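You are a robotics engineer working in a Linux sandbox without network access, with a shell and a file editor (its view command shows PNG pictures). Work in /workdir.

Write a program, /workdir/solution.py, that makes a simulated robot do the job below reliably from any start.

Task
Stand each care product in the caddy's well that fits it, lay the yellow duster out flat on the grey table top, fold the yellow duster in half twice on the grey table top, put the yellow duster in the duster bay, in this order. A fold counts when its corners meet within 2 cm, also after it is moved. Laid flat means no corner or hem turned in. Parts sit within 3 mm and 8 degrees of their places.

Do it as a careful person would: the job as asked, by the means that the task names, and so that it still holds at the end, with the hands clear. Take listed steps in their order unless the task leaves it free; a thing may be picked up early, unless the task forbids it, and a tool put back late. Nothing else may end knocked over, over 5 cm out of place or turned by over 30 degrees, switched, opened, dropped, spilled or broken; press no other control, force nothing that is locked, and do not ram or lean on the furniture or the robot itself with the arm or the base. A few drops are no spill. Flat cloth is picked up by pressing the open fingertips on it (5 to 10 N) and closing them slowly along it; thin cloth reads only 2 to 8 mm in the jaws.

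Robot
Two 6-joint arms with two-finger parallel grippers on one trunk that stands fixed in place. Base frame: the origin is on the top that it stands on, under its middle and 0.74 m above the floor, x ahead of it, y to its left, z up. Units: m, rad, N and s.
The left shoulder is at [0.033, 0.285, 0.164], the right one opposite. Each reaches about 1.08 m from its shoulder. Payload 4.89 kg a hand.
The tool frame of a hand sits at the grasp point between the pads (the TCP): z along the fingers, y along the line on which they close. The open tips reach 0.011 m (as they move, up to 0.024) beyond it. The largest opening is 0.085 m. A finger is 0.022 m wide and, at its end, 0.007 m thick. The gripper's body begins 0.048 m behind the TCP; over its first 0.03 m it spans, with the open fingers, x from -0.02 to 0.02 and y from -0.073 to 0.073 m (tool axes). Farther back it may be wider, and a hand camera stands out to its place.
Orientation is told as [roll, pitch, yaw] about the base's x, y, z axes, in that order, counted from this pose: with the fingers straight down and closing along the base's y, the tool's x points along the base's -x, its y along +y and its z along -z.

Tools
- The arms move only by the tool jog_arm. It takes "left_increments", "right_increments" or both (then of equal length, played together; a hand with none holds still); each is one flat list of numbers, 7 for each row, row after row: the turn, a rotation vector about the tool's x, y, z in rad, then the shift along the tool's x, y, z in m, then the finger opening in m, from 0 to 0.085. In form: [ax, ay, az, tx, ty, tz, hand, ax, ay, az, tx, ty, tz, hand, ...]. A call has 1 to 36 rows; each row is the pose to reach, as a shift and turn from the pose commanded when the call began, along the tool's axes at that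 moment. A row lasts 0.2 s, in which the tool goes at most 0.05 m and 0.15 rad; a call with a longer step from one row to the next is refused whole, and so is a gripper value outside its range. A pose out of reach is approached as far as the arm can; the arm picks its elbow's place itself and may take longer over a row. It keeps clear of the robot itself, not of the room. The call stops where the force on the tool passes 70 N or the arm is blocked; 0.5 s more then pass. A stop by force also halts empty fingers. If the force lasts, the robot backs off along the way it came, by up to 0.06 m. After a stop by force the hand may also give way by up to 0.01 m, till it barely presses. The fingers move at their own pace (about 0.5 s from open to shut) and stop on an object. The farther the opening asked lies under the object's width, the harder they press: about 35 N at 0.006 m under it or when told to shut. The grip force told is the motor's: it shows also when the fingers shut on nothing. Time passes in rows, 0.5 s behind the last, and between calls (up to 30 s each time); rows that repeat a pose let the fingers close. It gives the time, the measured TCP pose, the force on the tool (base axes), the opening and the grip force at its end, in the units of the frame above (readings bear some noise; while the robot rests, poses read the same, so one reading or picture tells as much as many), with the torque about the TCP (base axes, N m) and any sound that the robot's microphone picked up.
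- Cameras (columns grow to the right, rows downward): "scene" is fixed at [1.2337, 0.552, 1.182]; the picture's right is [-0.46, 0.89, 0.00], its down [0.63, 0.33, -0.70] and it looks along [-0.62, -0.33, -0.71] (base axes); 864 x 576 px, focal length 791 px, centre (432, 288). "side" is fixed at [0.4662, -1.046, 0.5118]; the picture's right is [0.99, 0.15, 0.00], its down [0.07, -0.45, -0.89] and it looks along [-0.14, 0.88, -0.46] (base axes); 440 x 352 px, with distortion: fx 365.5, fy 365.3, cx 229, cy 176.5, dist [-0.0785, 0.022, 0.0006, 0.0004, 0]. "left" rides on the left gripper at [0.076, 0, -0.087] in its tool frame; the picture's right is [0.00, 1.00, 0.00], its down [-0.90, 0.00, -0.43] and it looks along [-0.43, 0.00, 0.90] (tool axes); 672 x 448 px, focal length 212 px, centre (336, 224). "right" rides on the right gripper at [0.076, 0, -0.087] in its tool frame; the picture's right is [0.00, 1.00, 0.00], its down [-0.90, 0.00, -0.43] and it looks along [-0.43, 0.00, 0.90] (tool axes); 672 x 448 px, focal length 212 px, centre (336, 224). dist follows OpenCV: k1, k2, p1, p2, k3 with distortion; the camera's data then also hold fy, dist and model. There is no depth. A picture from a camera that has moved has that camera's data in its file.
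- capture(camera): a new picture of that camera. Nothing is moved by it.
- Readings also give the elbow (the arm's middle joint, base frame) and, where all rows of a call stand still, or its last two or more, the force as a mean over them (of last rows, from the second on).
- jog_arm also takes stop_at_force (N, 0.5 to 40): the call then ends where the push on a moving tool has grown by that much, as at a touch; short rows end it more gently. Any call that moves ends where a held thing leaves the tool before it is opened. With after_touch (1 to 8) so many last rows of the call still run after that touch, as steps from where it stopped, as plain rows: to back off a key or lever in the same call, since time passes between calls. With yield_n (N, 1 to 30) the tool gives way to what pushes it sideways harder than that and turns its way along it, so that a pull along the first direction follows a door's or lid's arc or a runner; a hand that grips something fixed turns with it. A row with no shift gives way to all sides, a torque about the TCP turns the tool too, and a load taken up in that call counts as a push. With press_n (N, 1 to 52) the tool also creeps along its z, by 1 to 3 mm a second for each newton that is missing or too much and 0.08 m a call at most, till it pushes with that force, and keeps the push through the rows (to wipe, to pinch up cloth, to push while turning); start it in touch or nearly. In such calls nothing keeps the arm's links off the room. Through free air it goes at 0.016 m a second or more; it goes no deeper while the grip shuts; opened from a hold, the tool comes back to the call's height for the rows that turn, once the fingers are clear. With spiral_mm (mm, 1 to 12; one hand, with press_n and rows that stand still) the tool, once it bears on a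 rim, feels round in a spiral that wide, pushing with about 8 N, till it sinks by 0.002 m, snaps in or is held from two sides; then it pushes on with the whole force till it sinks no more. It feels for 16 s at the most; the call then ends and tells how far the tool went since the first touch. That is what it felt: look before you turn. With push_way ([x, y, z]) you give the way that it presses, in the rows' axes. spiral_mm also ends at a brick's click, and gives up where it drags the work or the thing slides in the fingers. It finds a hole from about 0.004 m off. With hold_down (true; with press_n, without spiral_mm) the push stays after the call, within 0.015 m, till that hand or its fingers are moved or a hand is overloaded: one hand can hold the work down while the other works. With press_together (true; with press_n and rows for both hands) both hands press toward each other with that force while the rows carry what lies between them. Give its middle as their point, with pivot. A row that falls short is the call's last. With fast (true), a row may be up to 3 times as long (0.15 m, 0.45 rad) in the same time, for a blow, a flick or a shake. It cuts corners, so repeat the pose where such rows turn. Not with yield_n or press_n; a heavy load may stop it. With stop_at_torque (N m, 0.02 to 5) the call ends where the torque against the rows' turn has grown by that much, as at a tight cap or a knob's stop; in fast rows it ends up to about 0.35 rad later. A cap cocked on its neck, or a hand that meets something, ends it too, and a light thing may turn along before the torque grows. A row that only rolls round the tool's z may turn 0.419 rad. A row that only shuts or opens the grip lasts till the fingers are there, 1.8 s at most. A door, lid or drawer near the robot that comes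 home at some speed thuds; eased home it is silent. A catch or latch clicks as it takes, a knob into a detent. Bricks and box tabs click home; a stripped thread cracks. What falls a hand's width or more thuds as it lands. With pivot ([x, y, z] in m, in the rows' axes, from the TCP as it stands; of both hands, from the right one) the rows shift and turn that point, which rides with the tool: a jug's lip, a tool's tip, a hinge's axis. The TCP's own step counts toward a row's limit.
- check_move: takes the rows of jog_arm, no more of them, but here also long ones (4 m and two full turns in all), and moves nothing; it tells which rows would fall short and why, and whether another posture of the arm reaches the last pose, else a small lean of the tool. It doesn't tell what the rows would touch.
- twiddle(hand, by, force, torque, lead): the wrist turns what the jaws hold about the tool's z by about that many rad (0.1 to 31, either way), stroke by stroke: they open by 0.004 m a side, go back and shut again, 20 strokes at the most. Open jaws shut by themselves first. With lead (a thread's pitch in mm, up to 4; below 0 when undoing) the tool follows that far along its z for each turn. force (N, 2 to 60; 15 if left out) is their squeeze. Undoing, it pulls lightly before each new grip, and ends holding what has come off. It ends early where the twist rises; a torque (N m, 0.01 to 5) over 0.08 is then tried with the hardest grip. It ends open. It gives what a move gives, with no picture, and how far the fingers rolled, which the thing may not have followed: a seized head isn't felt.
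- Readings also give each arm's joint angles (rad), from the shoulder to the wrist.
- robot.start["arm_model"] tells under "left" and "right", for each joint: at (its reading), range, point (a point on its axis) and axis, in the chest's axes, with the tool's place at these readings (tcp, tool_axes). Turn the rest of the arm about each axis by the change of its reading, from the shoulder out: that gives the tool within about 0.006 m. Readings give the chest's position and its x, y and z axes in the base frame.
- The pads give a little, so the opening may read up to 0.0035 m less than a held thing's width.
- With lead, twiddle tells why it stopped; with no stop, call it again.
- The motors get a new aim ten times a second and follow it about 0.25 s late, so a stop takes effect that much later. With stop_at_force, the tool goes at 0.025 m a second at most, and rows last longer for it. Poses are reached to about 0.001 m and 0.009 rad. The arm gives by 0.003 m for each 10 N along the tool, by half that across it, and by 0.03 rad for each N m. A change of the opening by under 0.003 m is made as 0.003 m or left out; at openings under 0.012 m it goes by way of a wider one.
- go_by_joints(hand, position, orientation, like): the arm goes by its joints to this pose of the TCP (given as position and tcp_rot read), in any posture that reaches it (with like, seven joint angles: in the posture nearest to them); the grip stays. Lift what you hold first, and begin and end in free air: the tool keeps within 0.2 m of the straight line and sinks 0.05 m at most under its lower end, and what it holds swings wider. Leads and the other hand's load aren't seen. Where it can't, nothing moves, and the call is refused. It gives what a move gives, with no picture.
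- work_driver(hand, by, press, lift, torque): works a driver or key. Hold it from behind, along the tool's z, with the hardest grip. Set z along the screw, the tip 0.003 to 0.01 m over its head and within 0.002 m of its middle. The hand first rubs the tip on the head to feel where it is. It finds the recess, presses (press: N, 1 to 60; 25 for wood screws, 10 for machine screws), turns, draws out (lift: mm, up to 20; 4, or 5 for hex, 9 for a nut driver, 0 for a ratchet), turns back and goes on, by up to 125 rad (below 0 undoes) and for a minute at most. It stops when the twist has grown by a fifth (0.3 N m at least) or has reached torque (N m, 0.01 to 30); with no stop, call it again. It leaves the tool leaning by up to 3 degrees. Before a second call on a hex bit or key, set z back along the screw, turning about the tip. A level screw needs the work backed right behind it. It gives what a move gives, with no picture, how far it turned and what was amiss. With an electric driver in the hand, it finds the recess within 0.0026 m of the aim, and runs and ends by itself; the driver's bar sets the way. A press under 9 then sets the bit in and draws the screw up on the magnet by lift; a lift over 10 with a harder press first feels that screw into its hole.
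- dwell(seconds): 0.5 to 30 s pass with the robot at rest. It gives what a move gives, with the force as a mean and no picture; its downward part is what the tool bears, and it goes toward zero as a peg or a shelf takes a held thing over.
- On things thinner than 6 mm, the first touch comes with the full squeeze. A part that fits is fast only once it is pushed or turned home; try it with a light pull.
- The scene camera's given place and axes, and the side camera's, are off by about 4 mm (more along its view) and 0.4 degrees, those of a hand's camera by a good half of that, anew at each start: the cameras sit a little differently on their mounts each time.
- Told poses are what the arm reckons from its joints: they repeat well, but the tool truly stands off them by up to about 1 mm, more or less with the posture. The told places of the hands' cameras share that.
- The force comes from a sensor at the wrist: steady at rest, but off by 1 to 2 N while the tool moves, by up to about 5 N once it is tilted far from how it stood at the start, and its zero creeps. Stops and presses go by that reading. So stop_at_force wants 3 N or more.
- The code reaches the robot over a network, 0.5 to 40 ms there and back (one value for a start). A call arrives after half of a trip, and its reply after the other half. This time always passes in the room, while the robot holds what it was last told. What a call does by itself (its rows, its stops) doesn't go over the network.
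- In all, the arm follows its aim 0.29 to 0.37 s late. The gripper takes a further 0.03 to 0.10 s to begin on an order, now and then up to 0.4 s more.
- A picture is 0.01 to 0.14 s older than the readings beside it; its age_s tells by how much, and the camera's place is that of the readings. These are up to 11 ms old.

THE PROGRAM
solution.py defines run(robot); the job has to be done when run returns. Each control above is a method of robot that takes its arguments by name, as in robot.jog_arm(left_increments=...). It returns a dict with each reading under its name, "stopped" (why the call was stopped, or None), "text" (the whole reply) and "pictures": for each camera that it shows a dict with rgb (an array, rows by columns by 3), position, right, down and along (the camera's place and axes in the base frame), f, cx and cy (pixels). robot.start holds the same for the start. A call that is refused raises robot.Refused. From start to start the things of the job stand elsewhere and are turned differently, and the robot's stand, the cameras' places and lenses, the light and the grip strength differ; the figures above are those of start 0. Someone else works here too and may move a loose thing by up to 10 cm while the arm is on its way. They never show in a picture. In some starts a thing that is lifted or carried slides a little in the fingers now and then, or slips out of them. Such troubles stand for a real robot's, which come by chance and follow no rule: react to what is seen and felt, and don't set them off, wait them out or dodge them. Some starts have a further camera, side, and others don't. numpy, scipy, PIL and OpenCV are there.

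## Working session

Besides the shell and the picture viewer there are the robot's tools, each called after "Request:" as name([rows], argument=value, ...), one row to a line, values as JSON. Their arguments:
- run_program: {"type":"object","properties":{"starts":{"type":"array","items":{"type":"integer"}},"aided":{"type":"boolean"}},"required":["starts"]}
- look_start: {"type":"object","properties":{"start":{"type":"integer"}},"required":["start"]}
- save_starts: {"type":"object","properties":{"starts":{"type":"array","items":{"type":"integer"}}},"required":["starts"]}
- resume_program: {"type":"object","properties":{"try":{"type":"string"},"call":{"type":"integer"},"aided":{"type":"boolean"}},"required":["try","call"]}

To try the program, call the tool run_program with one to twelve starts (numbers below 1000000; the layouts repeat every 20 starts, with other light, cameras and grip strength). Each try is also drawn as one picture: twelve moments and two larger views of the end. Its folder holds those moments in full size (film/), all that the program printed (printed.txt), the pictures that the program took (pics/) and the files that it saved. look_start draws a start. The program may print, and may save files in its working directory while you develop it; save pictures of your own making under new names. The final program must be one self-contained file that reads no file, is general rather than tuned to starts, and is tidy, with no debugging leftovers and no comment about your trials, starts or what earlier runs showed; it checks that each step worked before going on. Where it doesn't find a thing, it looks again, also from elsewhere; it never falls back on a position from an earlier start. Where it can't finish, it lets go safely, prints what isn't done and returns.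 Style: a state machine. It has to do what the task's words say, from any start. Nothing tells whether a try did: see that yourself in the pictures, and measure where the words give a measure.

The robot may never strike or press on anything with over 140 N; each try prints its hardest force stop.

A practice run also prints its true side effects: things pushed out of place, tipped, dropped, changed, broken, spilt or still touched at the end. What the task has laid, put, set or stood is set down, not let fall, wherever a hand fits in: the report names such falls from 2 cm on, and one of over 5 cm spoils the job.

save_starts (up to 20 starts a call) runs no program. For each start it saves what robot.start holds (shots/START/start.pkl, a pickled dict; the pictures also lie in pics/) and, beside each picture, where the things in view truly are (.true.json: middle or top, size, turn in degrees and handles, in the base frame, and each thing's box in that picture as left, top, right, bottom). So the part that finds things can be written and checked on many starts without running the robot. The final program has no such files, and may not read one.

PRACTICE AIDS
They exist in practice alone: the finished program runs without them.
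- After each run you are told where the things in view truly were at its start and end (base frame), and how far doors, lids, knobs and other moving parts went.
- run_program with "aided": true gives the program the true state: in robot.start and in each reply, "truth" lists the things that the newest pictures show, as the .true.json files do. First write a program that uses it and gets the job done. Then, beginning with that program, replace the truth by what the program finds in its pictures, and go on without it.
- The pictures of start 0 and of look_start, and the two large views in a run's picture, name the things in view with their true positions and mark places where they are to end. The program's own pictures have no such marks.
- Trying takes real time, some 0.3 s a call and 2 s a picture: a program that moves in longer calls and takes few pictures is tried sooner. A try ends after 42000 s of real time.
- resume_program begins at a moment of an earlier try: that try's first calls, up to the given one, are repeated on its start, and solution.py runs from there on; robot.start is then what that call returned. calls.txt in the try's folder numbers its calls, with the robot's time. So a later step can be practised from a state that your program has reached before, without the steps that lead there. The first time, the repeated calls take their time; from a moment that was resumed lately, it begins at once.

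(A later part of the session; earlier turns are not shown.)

View /workdir/v/scenes0.png

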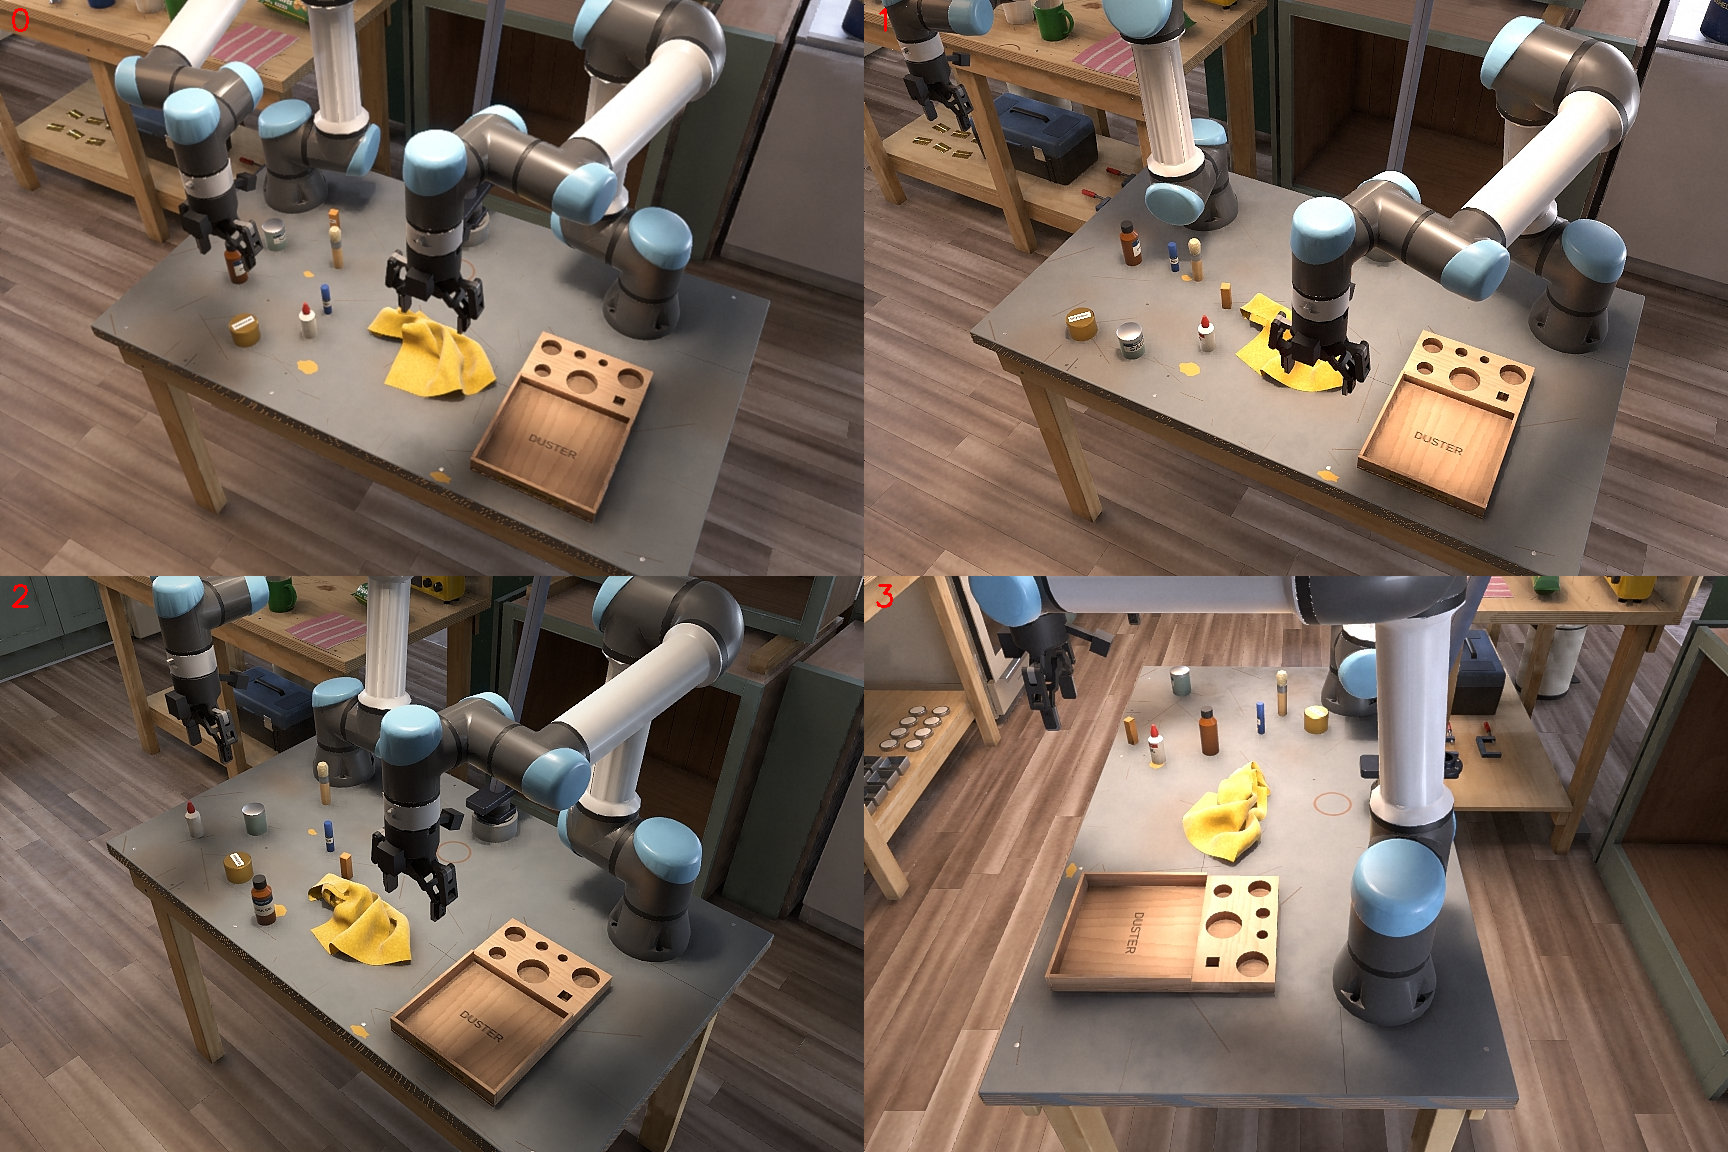

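View /workdir/v/scenes1.png

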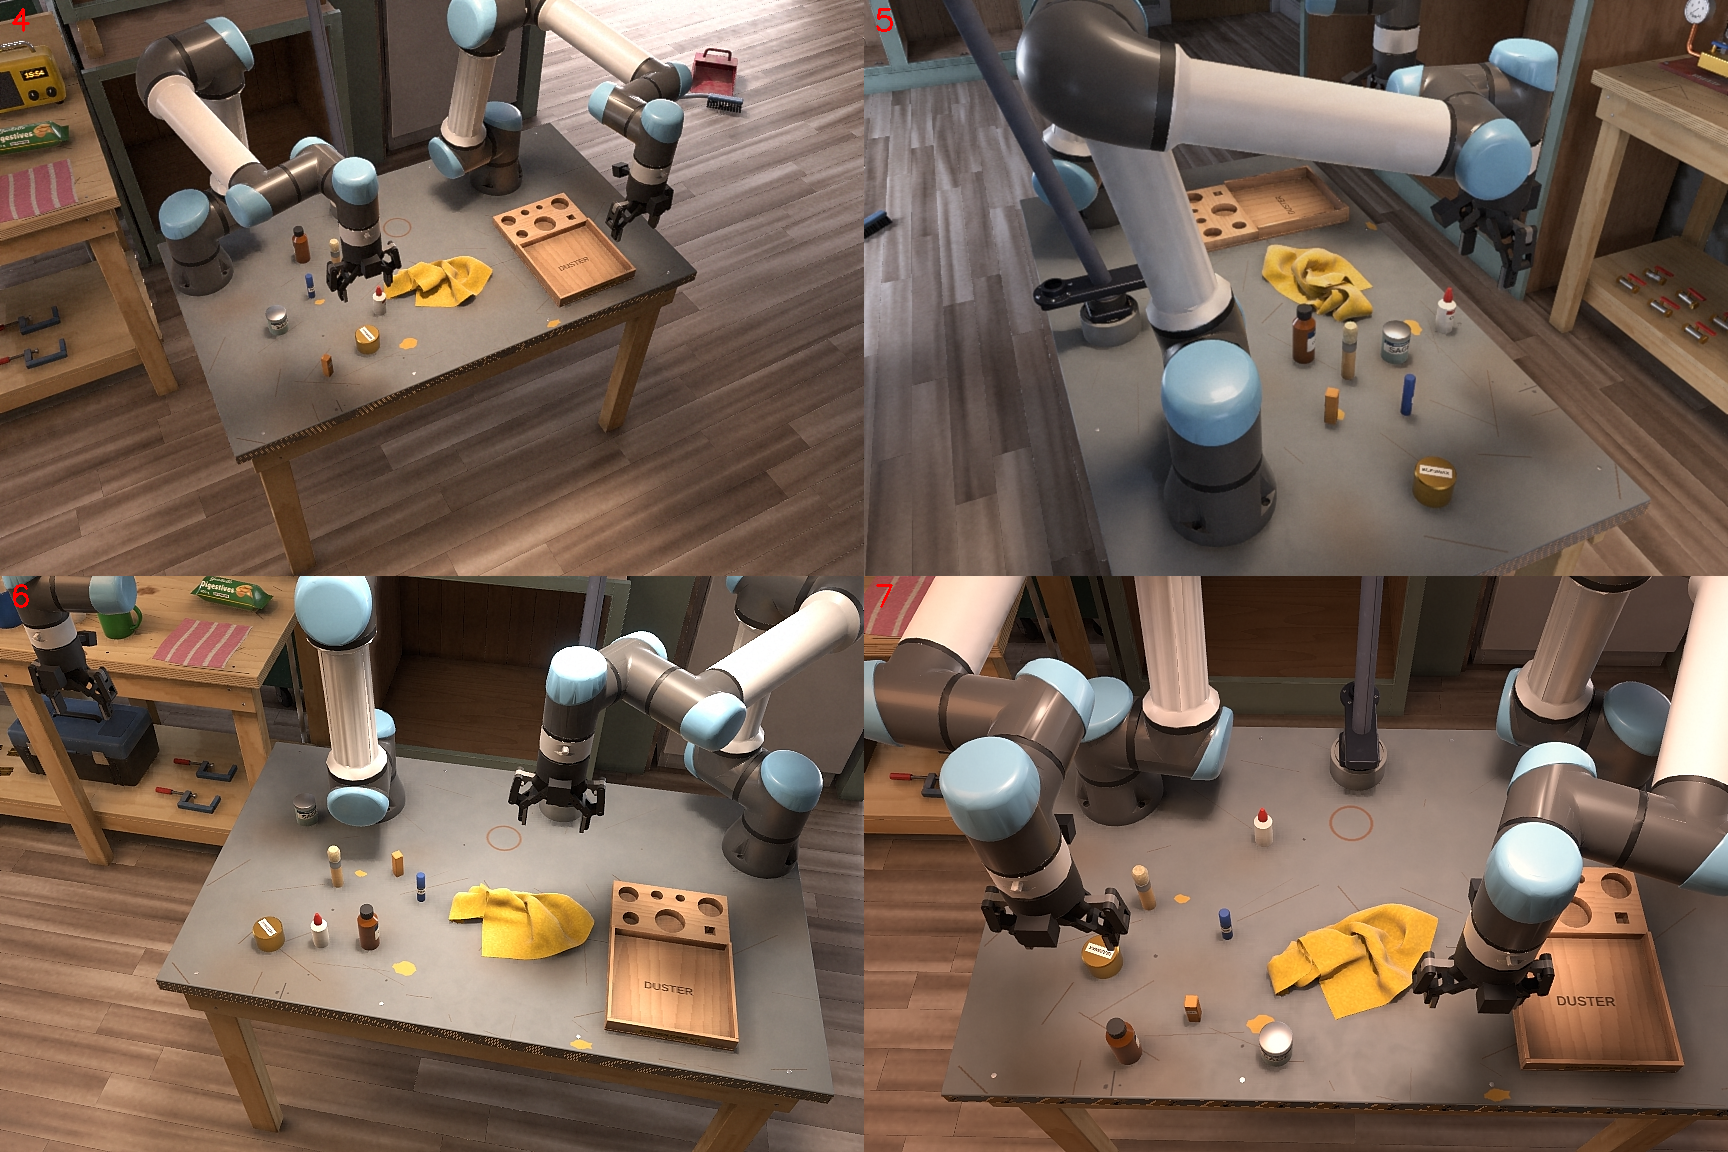

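View /workdir/v/scenes2.png

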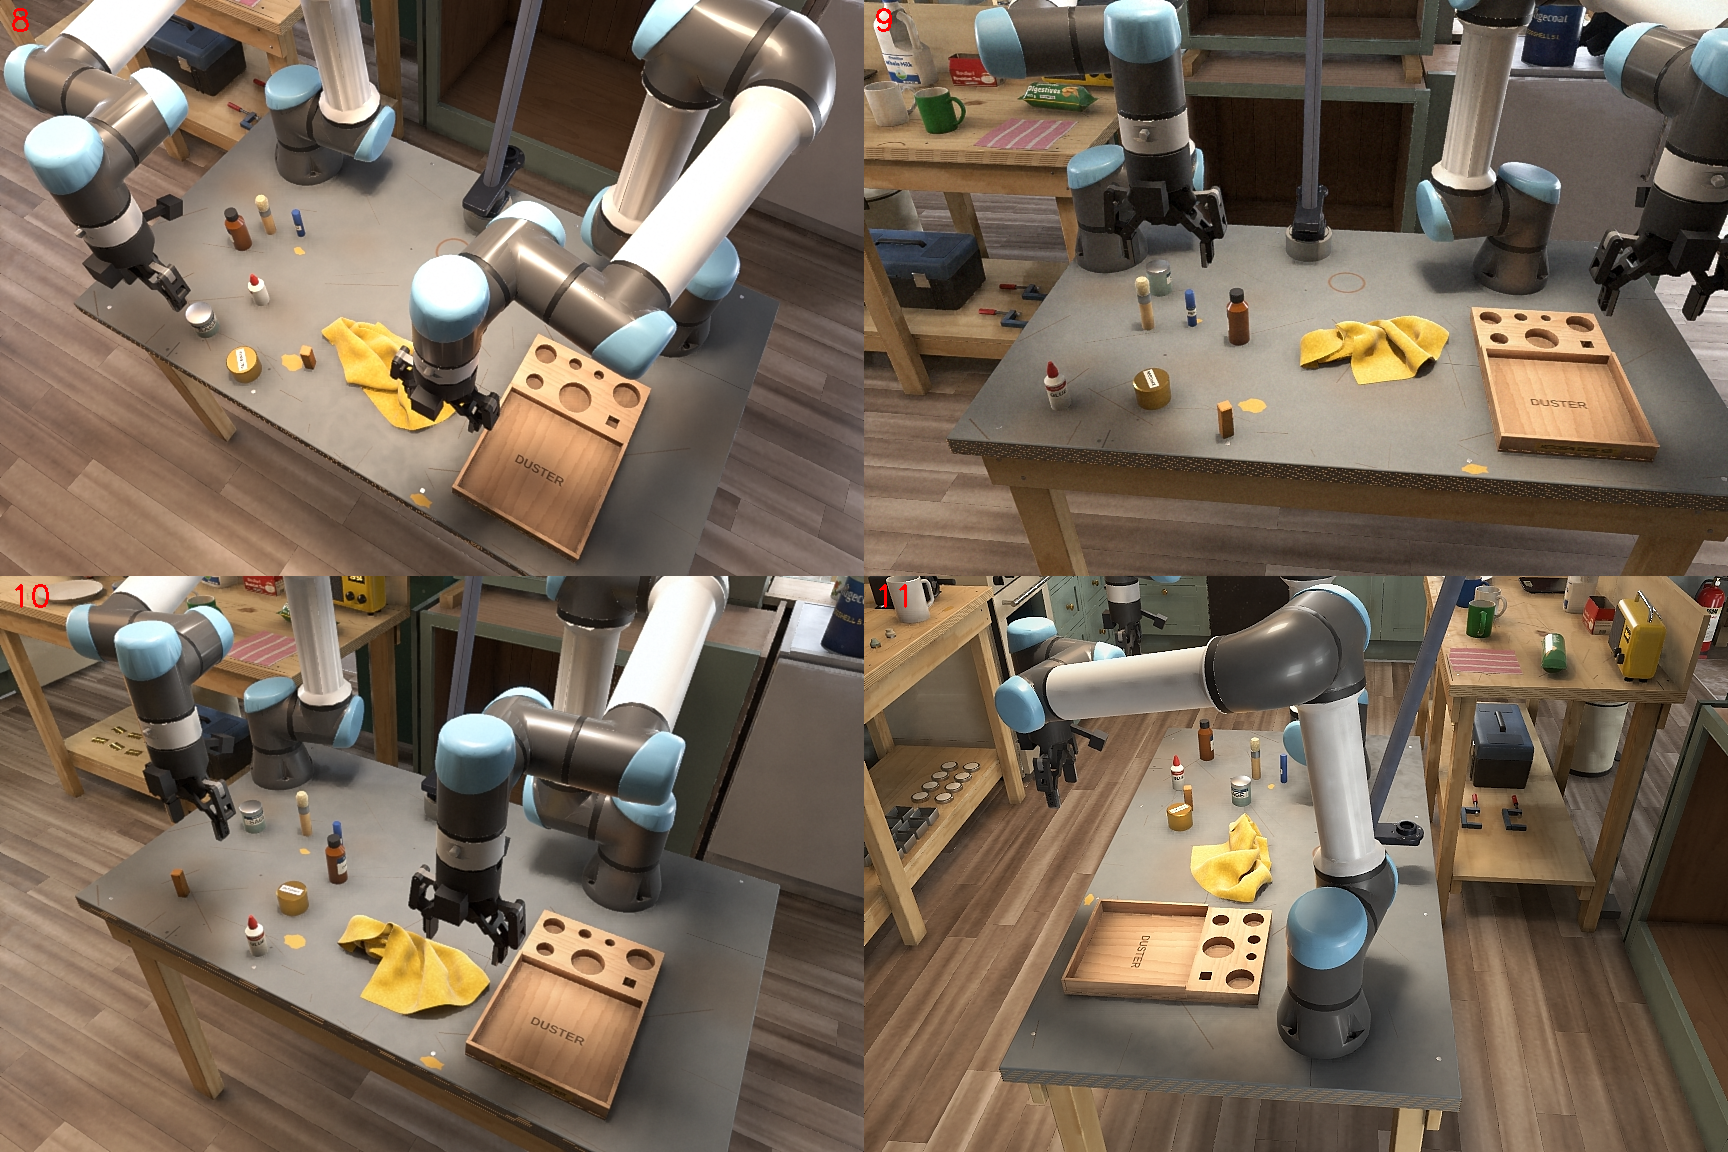

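```bash
cd /workdir; python3 -c "
import pickle,json,glob
for i in range(20):
    T={}
    for f in glob.glob(f'shots/{i}/pics/*.true.json'):
        for t in json.load(open(f))['things']: T[t['name']]=t
    s=pickle.load(open(f'shots/{i}/start.pkl','rb'))
    print('---',i,s['chest position'],s['arm_model']['left']['point'][0],s['left_position'],s['right_position'],s['left_tcp_rot'])
    l=[]
    for n,t in sorted(T.items()):
        if 'own_corners' in t: print('  ',n,t['centre'],t['top_z'],t['lies_open'])
        elif 'top' in t or 'caddy' in n: print('  ',n,t.get('top',t.get('centre')),t['size'],t['yaw'])
        else: l.append('%s(%d,%d) %dx%d'%(n.split()[0]+n.split()[-1][:2],t['centre'][0]*1000,t['centre'][1]*1000,round(t['size'][0]*1000),round(t['size'][2]*1000)))
    print('  ','; '.join(l))
"
```

```text
--- 0 [0.0001, -0.0001, 0.164] [0.06, 0.42, 0.0] [0.5277, 0.1893, 0.3281] [0.5222, -0.2049, 0.2741] [0.0, 0.002, 0.0]
   duster bay [0.442, 0.38, 0.006] [0.208, 0.204] 90.0
   grey table top [0.25, 0.05, 0.0] [1.18, 0.68] 90.0
   oak caddy [0.385, 0.38, 0.017] [0.22, 0.33, 0.034] 90.0
   yellow duster [0.344, 0.078, 0.017] 0.057 0.32
   beeswaxti(482,-249) 56x43; gluebo(417,-144) 30x88; oakbo(355,-363) 38x105; scratchpe(351,-144) 17x75; touch-uppo(231,-355) 47x59; waxbr(225,-197) 25x106; waxst(134,-262) 18x60
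--- 1 [0.0001, 0.0002, 0.1639] [0.06, 0.42, 0.0] [0.6006, 0.115, 0.2744] [0.3108, -0.8733, 0.2635] [0.0, 0.0, 0.0]
   duster bay [0.442, 0.28, 0.006] [0.208, 0.204] 90.0
   oak caddy [0.385, 0.28, 0.017] [0.22, 0.33, 0.034] 90.0
   yellow duster [0.341, -0.063, 0.016] 0.048 0.3
   beeswaxti(499,-442) 56x43; gluebo(425,-198) 30x88; oakbo(281,-473) 38x105; scratchpe(266,-375) 17x75; touch-uppo(498,-323) 47x59; waxbr(267,-316) 25x106; waxst(312,-220) 18x60
--- 2 [-0.0001, -0.0001, 0.164] [0.06, 0.42, 0.0] [0.5072, 0.2396, 0.2821] [0.4957, -0.2627, 0.3271] [0.0, 0.0, 0.0]
   duster bay [0.442, 0.33, 0.006] [0.208, 0.204] 90.0
   grey table top [0.25, 0.0, 0.0] [1.18, 0.68] 90.0
   oak caddy [0.385, 0.33, 0.017] [0.22, 0.33, 0.034] 90.0
   yellow duster [0.399, -0.011, 0.019] 0.062 0.28
   beeswaxti(474,-289) 56x43; gluebo(452,-472) 30x88; oakbo(520,-145) 38x105; scratchpe(292,-212) 17x75; touch-uppo(353,-387) 47x59; waxbr(181,-350) 25x106; waxst(330,-120) 18x60
--- 3 [0.0001, 0.0, 0.1641] [0.06, 0.42, 0.0] [0.5416, 0.1451, 0.2995] [0.5007, -0.2535, 0.2874] [0.0, 0.001, 0.0]
   duster bay [0.442, 0.33, 0.006] [0.208, 0.204] 90.0
   grey table top [0.25, 0.0, 0.0] [1.18, 0.68] 90.0
   oak caddy [0.385, 0.33, 0.017] [0.22, 0.33, 0.034] 90.0
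   yellow duster [0.306, 0.008, 0.018] 0.052 0.3
   beeswaxti(149,-294) 56x43; gluebo(485,-157) 30x88; oakbo(379,-195) 38x105; scratchpe(273,-273) 17x75; touch-uppo(477,-459) 47x59; waxbr(227,-355) 25x106; waxst(553,-228) 18x60
--- 4 [0.0, 0.0, 0.1639] [0.06, 0.42, 0.0] [0.6392, 0.4096, 0.3001] [0.5377, -0.1601, 0.2917] [0.0, -0.002, -0.002]
   duster bay [0.442, 0.43, 0.006] [0.208, 0.204] 90.0
   grey table top [0.25, 0.1, 0.0] [1.18, 0.68] 90.0
   oak caddy [0.385, 0.43, 0.017] [0.22, 0.33, 0.034] 90.0
   yellow duster [0.343, 0.08, 0.019] 0.056 0.28
   beeswaxti(453,-138) 56x43; gluebo(370,-71) 30x88; oakbo(120,-176) 38x105; scratchpe(252,-201) 17x75; touch-uppo(313,-306) 47x59; waxbr(200,-114) 25x106; waxst(487,-249) 18x60
--- 5 [0.0001, -0.0001, 0.164] [0.06, 0.42, 0.0] [0.5589, 0.0507, 0.2615] [0.4729, -0.3786, 0.2506] [0.0, 0.0, 0.0]
   duster bay [0.442, 0.28, 0.006] [0.208, 0.204] 90.0
   grey table top [0.25, -0.05, 0.0] [1.18, 0.68] 90.0
   oak caddy [0.385, 0.28, 0.017] [0.22, 0.33, 0.034] 90.0
   yellow duster [0.385, -0.033, 0.018] 0.056 0.32
   beeswaxti(329,-523) 56x43; gluebo(537,-227) 30x88; oakbo(279,-200) 38x105; scratchpe(372,-379) 17x75; touch-uppo(421,-256) 47x59; waxbr(327,-270) 25x106; waxst(260,-347) 18x60
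--- 6 [-0.0001, 0.0001, 0.164] [0.06, 0.42, 0.0] [0.3879, -0.0207, 0.3343] [0.2632, -0.8959, 0.3368] [0.0, 0.0, 0.0]
   duster bay [0.442, 0.23, 0.006] [0.208, 0.204] 90.0
   grey table top [0.25, -0.1, 0.0] [1.18, 0.68] 90.0
   oak caddy [0.385, 0.23, 0.017] [0.22, 0.33, 0.034] 90.0
   yellow duster [0.33, -0.073, 0.017] 0.065 0.33
   beeswaxti(476,-518) 56x43; gluebo(460,-420) 30x88; oakbo(444,-329) 38x105; scratchpe(320,-254) 17x75; touch-uppo(146,-545) 47x59; waxbr(313,-429) 25x106; waxst(262,-314) 18x60
--- 7 [-0.0001, 0.0, 0.1638] [0.06, 0.42, 0.0] [0.5513, 0.102, 0.2602] [0.5119, -0.3565, 0.3143] [0.0, 0.0, 0.0]
   duster bay [0.442, 0.33, 0.006] [0.208, 0.204] 90.0
   grey table top [0.25, 0.0, 0.0] [1.18, 0.68] 90.0
   oak caddy [0.385, 0.33, 0.017] [0.22, 0.33, 0.034] 90.0
   yellow duster [0.376, -0.032, 0.017] 0.048 0.3
   beeswaxti(393,-397) 56x43; gluebo(159,-162) 30x88; oakbo(534,-342) 38x105; scratchpe(342,-212) 17x75; touch-uppo(529,-129) 47x59; waxbr(289,-342) 25x106; waxst(478,-252) 18x60
--- 8 [-0.0, 0.0001, 0.164] [0.06, 0.42, 0.0] [0.529, 0.1869, 0.283] [0.5875, -0.2601, 0.2998] [0.0, 0.0, 0.0]
   duster bay [0.442, 0.33, 0.006] [0.208, 0.204] 90.0
   oak caddy [0.385, 0.33, 0.017] [0.22, 0.33, 0.034] 90.0
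   yellow duster [0.407, 0.006, 0.016] 0.055 0.32
   beeswaxti(543,-213) 56x43; gluebo(409,-283) 30x88; oakbo(321,-401) 38x105; scratchpe(239,-312) 17x75; touch-uppo(511,-334) 47x59; waxbr(264,-372) 25x106; waxst(476,-119) 18x60
--- 9 [-0.0001, -0.0, 0.1642] [0.06, 0.42, 0.0] [0.5934, 0.4333, 0.3013] [0.5433, -0.1397, 0.3067] [0.0, -0.002, 0.0]
   duster bay [0.442, 0.43, 0.006] [0.208, 0.204] 90.0
   grey table top [0.25, 0.1, 0.0] [1.18, 0.68] 90.0
   oak caddy [0.385, 0.43, 0.017] [0.22, 0.33, 0.034] 90.0
   yellow duster [0.333, 0.126, 0.017] 0.052 0.28
   beeswaxti(488,-211) 56x43; gluebo(516,-354) 30x88; oakbo(325,-100) 38x105; scratchpe(290,-193) 17x75; touch-uppo(185,-280) 47x59; waxbr(305,-271) 25x106; waxst(552,-82) 18x60
--- 10 [-0.0, -0.0, 0.1638] [0.06, 0.42, 0.0] [0.5586, 0.3119, 0.2598] [0.54, -0.1529, 0.2626] [0.0, 0.002, -0.002]
   duster bay [0.442, 0.43, 0.006] [0.208, 0.204] 90.0
   grey table top [0.25, 0.1, 0.0] [1.18, 0.68] 90.0
   oak caddy [0.385, 0.43, 0.017] [0.22, 0.33, 0.034] 90.0
   yellow duster [0.436, 0.143, 0.02] 0.075 0.3
   beeswaxti(418,-107) 56x43; gluebo(538,-92) 30x88; oakbo(313,-79) 38x105; scratchpe(240,-126) 17x75; touch-uppo(263,-335) 47x59; waxbr(225,-222) 25x106; waxst(496,-314) 18x60
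--- 11 [0.0, 0.0, 0.1641] [0.06, 0.42, 0.0] [0.547, 0.126, 0.2454] [0.5803, -0.4959, 0.2481] [0.0, 0.0, 0.0]
   duster bay [0.392, 0.28, 0.006] [0.208, 0.204] 90.0
   grey table top [0.2, -0.05, 0.0] [1.18, 0.68] 90.0
   oak caddy [0.335, 0.28, 0.017] [0.22, 0.33, 0.034] 90.0
   yellow duster [0.258, -0.029, 0.017] 0.071 0.32
   beeswaxti(411,-150) 56x43; gluebo(449,-316) 30x88; oakbo(408,-476) 38x105; scratchpe(197,-365) 17x75; touch-uppo(288,-262) 47x59; waxbr(268,-381) 25x106; waxst(404,-218) 18x60
--- 12 [0.0001, -0.0001, 0.1638] [0.06, 0.42, 0.0] [0.5043, 0.3472, 0.2949] [0.5571, -0.0666, 0.3319] [0.0, 0.0, 0.0]
   duster bay [0.442, 0.43, 0.006] [0.208, 0.204] 90.0
   grey table top [0.25, 0.1, 0.0] [1.18, 0.68] 90.0
   oak caddy [0.385, 0.43, 0.017] [0.22, 0.33, 0.034] 90.0
   yellow duster [0.373, 0.08, 0.017] 0.063 0.35
   beeswaxti(432,-203) 56x43; gluebo(275,-50) 30x88; oakbo(383,-61) 38x105; scratchpe(302,-105) 17x75; touch-uppo(145,-306) 47x59; waxbr(168,-218) 25x106; waxst(504,-38) 18x60
--- 13 [0.0002, 0.0001, 0.1641] [0.06, 0.42, 0.0] [0.6501, 0.1856, 0.2687] [0.5224, -0.3548, 0.3097] [0.0, 0.0, 0.0]
   duster bay [0.442, 0.33, 0.006] [0.208, 0.204] 90.0
   grey table top [0.25, 0.0, 0.0] [1.18, 0.68] 90.0
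   oak caddy [0.385, 0.33, 0.017] [0.22, 0.33, 0.034] 90.0
   yellow duster [0.356, 0.015, 0.018] 0.069 0.3
   beeswaxti(449,-329) 56x43; gluebo(534,-359) 30x88; oakbo(450,-144) 38x105; scratchpe(227,-236) 17x75; touch-uppo(298,-186) 47x59; waxbr(219,-370) 25x106; waxst(555,-306) 18x60
--- 14 [0.0001, 0.0001, 0.1641] [0.06, 0.42, 0.0] [0.54, 0.2934, 0.3313] [0.6201, -0.1478, 0.2931] [-0.002, 0.0, 0.004]
   duster bay [0.442, 0.43, 0.006] [0.208, 0.204] 90.0
   oak caddy [0.385, 0.43, 0.017] [0.22, 0.33, 0.034] 90.0
   yellow duster [0.322, 0.076, 0.021] 0.064 0.27
   beeswaxti(256,-54) 56x43; gluebo(379,-175) 30x88; oakbo(550,-244) 38x105; scratchpe(191,-164) 17x75; touch-uppo(436,-305) 47x59; waxbr(187,-215) 25x106; waxst(127,-174) 18x60
--- 15 [-0.0, 0.0002, 0.1641] [0.06, 0.42, 0.0] [0.5229, 0.2045, 0.3169] [0.532, -0.1791, 0.3381] [0.0, 0.0, 0.0]
   duster bay [0.442, 0.33, 0.006] [0.208, 0.204] 90.0
   grey table top [0.25, 0.0, 0.0] [1.18, 0.68] 90.0
   oak caddy [0.385, 0.33, 0.017] [0.22, 0.33, 0.034] 90.0
   yellow duster [0.383, 0.017, 0.018] 0.054 0.28
   beeswaxti(445,-109) 56x43; gluebo(264,-274) 30x88; oakbo(316,-141) 38x105; scratchpe(329,-285) 17x75; touch-uppo(60,-239) 47x59; waxbr(213,-249) 25x106; waxst(182,-196) 18x60
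--- 16 [0.0001, 0.0, 0.1641] [0.06, 0.42, 0.0] [0.5993, 0.4204, 0.2837] [0.5382, -0.158, 0.2668] [0.0, 0.0, 0.0]
   duster bay [0.442, 0.43, 0.006] [0.208, 0.204] 90.0
   grey table top [0.25, 0.1, 0.0] [1.18, 0.68] 90.0
   oak caddy [0.385, 0.43, 0.017] [0.22, 0.33, 0.034] 90.0
   yellow duster [0.318, 0.05, 0.017] 0.054 0.32
   beeswaxti(468,-281) 56x43; gluebo(359,-309) 30x88; oakbo(168,-282) 38x105; scratchpe(253,-190) 17x75; touch-uppo(536,-166) 47x59; waxbr(193,-218) 25x106; waxst(245,-41) 18x60
--- 17 [0.0, -0.0, 0.164] [0.06, 0.42, 0.0] [0.6313, 0.2576, 0.2756] [0.4938, -0.2659, 0.3267] [0.0, 0.0, 0.0]
   duster bay [0.442, 0.33, 0.006] [0.208, 0.204] 90.0
   grey table top [0.25, 0.0, 0.0] [1.18, 0.68] 90.0
   oak caddy [0.385, 0.33, 0.017] [0.22, 0.33, 0.034] 90.0
   yellow duster [0.323, 0.01, 0.017] 0.055 0.31
   beeswaxti(445,-205) 56x43; gluebo(409,-469) 30x88; oakbo(404,-330) 38x105; scratchpe(376,-203) 17x75; touch-uppo(215,-389) 47x59; waxbr(152,-204) 25x106; waxst(172,-139) 18x60
--- 18 [-0.0001, 0.0001, 0.164] [0.06, 0.42, 0.0] [0.4978, 0.3582, 0.2661] [0.5873, -0.1217, 0.3097] [-0.002, -0.002, 0.0]
   duster bay [0.442, 0.43, 0.006] [0.208, 0.204] 90.0
   grey table top [0.25, 0.1, 0.0] [1.18, 0.68] 90.0
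   oak caddy [0.385, 0.43, 0.017] [0.22, 0.33, 0.034] 90.0
   yellow duster [0.398, 0.078, 0.018] 0.055 0.33
   beeswaxti(136,-256) 56x43; gluebo(525,-308) 30x88; oakbo(455,-296) 38x105; scratchpe(329,-204) 17x75; touch-uppo(520,-148) 47x59; waxbr(386,-236) 25x106; waxst(375,-68) 18x60
--- 19 [-0.0, 0.0, 0.164] [0.06, 0.42, 0.0] [0.6418, 0.2003, 0.2543] [0.6527, -0.3587, 0.2807] [0.0, 0.0, 0.0]
   duster bay [0.442, 0.33, 0.006] [0.208, 0.204] 90.0
   grey table top [0.25, 0.0, 0.0] [1.18, 0.68] 90.0
   oak caddy [0.385, 0.33, 0.017] [0.22, 0.33, 0.034] 90.0
   yellow duster [0.408, -0.003, 0.016] 0.054 0.32
   beeswaxti(123,-178) 56x43; gluebo(195,-288) 30x88; oakbo(390,-302) 38x105; scratchpe(276,-241) 17x75; touch-uppo(503,-133) 47x59; waxbr(332,-246) 25x106; waxst(469,-420) 18x60
```

View /workdir/v/scenes3.png

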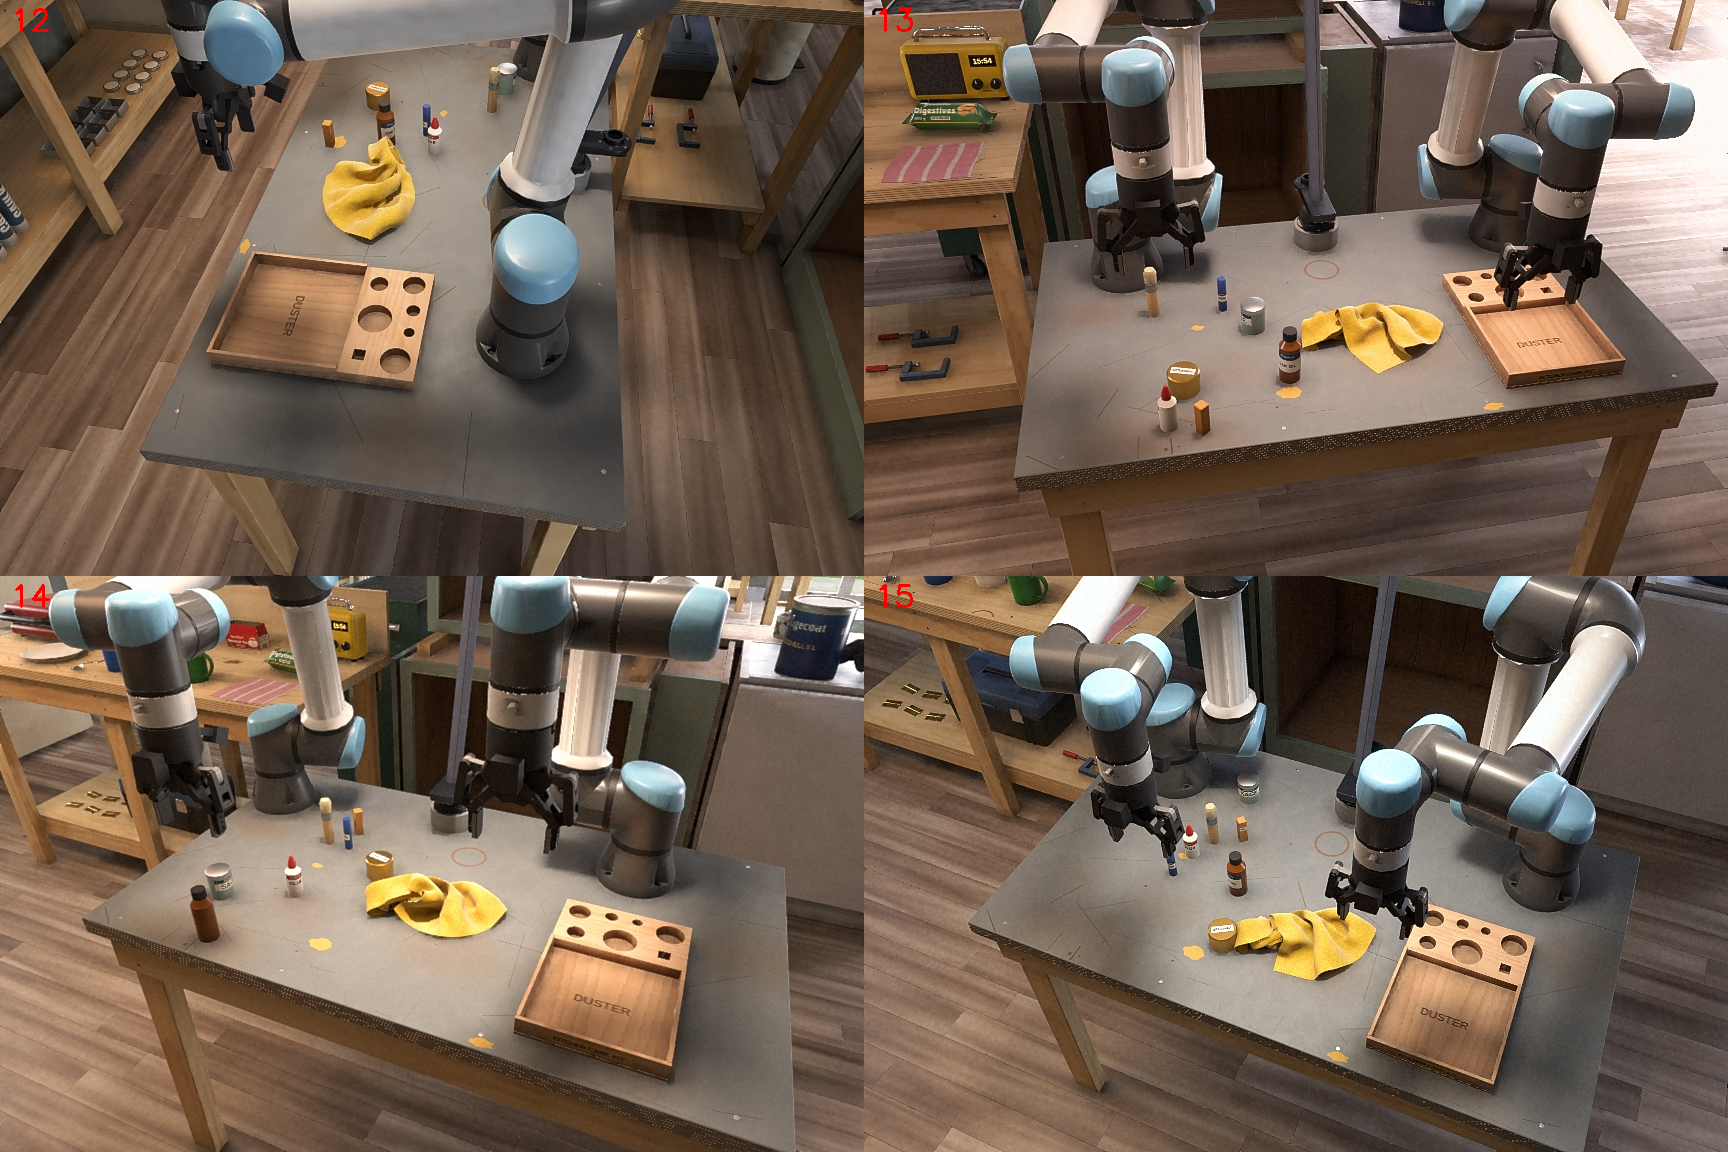

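```bash
cd /workdir; python3 -c "
import pickle,json,glob,numpy as np,cv2
ims=[]
for i in range(20):
    T={}
    for f in glob.glob(f'shots/{i}/pics/*.true.json'):
        for t in json.load(open(f))['things']: T[t['name']]=t
    s=pickle.load(open(f'shots/{i}/start.pkl','rb'))
    d=T['yellow duster']
    print(i,d['own_corners'],T['wax filler stick']['yaw'], s['pictures']['side']['position'],s['pictures']['side']['rgb'].shape)
    c=s['pictures']['scene']
    cx,cy=d['centre'][:2]
    n=340
    X,Y=np.meshgrid(np.linspace(-.2,.2,n),np.linspace(-.2,.2,n),indexing='ij')
    P=np.stack([cx+X,cy+Y,0*X+0.01],-1)-c['position']
    z=P@c['along'];u=c['cx']+c['f']*(P@c['right'])/z-.5;v=c['cy']+c['f']*(P@c['down'])/z-.5
    im=cv2.remap(c['rgb'][:,:,::-1].copy(),u.astype('f4'),v.astype('f4'),cv2.INTER_CUBIC)
    for k,q in enumerate(d['own_corners']):
        p=(int((q[1]-cy+.2)/.4*n),int((q[0]-cx+.2)/.4*n))
        cv2.circle(im,p,3,(255,0,0),-1);cv2.putText(im,str(k),p,0,.5,(255,0,0),1)
    cv2.putText(im,str(i),(10,30),0,1,(0,0,255),2)
    ims.append(im)
cv2.imwrite('v/dusters.png',np.vstack([np.hstack(ims[i*5:i*5+5]) for i in range(4)]))
"
```

```text
0 [[0.361, -0.015, 0.001], [0.313, 0.087, 0.001], [0.383, 0.188, 0.001], [0.458, 0.049, 0.001]] 102.0 [ 0.4662 -1.046   0.5118] (352, 440, 3)
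1 [[0.328, -0.17, 0.001], [0.311, -0.055, 0.001], [0.404, 0.032, 0.001], [0.418, -0.141, 0.001]] -69.0 [1.3162 0.0138 0.5635] (352, 440, 3)
2 [[0.429, -0.122, 0.001], [0.403, 0.028, 0.001], [0.437, 0.101, 0.001], [0.483, -0.059, 0.002]] -78.0 [1.315  0.3201 0.3487] (352, 440, 3)
3 [[0.319, -0.091, 0.001], [0.281, 0.02, 0.001], [0.327, 0.134, 0.001], [0.37, -0.049, 0.001]] 60.0 [1.1414 0.6274 0.4866] (352, 440, 3)
4 [[0.348, -0.016, 0.001], [0.301, 0.112, 0.004], [0.386, 0.199, 0.001], [0.392, 0.011, 0.001]] 126.0 [1.1729 0.6967 0.5399] (352, 440, 3)
5 [[0.437, -0.129, 0.001], [0.351, -0.035, 0.001], [0.364, 0.086, 0.001], [0.481, -0.068, 0.001]] -128.0 [ 1.3441 -0.028   0.3874] (352, 440, 3)
6 [[0.364, -0.161, 0.001], [0.283, -0.088, 0.001], [0.336, 0.046, 0.001], [0.435, -0.114, 0.001]] -49.0 [1.6556 0.1771 0.3988] (352, 440, 3)
7 [[0.438, -0.113, 0.001], [0.354, -0.036, 0.001], [0.34, 0.099, 0.001], [0.479, -0.043, 0.001]] 88.0 [ 0.1282 -1.1118  0.5846] (352, 440, 3)
8 [[0.422, -0.107, 0.001], [0.354, 0.022, 0.001], [0.417, 0.135, 0.001], [0.462, -0.026, 0.001]] -71.0 [1.3445 0.1008 0.4026] (352, 440, 3)
9 [[0.388, 0.047, 0.001], [0.321, 0.132, 0.001], [0.316, 0.247, 0.001], [0.425, 0.115, 0.001]] -147.0 [ 0.9896 -0.6821  0.5838] (352, 440, 3)
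10 [[0.462, 0.054, 0.001], [0.422, 0.156, 0.004], [0.444, 0.268, 0.001], [0.536, 0.12, 0.001]] -71.0 [ 0.4257 -0.9762  0.5524] (352, 440, 3)
11 [[0.294, -0.12, 0.001], [0.226, -0.027, 0.001], [0.251, 0.09, 0.001], [0.367, -0.067, 0.001]] 101.0 [1.1909 0.3853 0.4978] (352, 440, 3)
12 [[0.412, -0.008, 0.001], [0.342, 0.078, 0.001], [0.371, 0.205, 0.001], [0.475, 0.038, 0.001]] -3.0 [ 0.7791 -0.8528  0.5507] (352, 440, 3)
13 [[0.384, -0.077, 0.001], [0.356, 0.025, 0.001], [0.381, 0.135, 0.001], [0.471, 0.012, 0.001]] -142.0 [0.282  1.4817 0.5015] (352, 440, 3)
14 [[0.367, 0.017, 0.001], [0.308, 0.087, 0.002], [0.308, 0.188, 0.002], [0.371, 0.034, 0.022]] 41.0 [0.7691 1.1255 0.3533] (352, 440, 3)
15 [[0.452, -0.056, 0.001], [0.378, 0.03, 0.004], [0.347, 0.131, 0.001], [0.468, 0.007, 0.001]] 135.0 [0.4402 1.4265 0.6631] (352, 440, 3)
16 [[0.357, -0.031, 0.001], [0.28, 0.048, 0.001], [0.311, 0.173, 0.001], [0.422, 0.023, 0.001]] 121.0 [0.3028 1.2261 0.4365] (352, 440, 3)
17 [[0.375, -0.073, 0.001], [0.291, 0.004, 0.001], [0.298, 0.139, 0.001], [0.417, -0.016, 0.001]] -110.0 [1.3018 0.3762 0.3682] (352, 440, 3)
18 [[0.409, -0.013, 0.001], [0.384, 0.092, 0.001], [0.439, 0.183, 0.001], [0.5, 0.025, 0.003]] 142.0 [ 0.9135 -1.219   0.4551] (352, 440, 3)
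19 [[0.422, -0.109, 0.001], [0.369, 0.0, 0.001], [0.432, 0.117, 0.001], [0.494, -0.067, 0.001]] -134.0 [1.1972 1.122  0.4679] (352, 440, 3)
```

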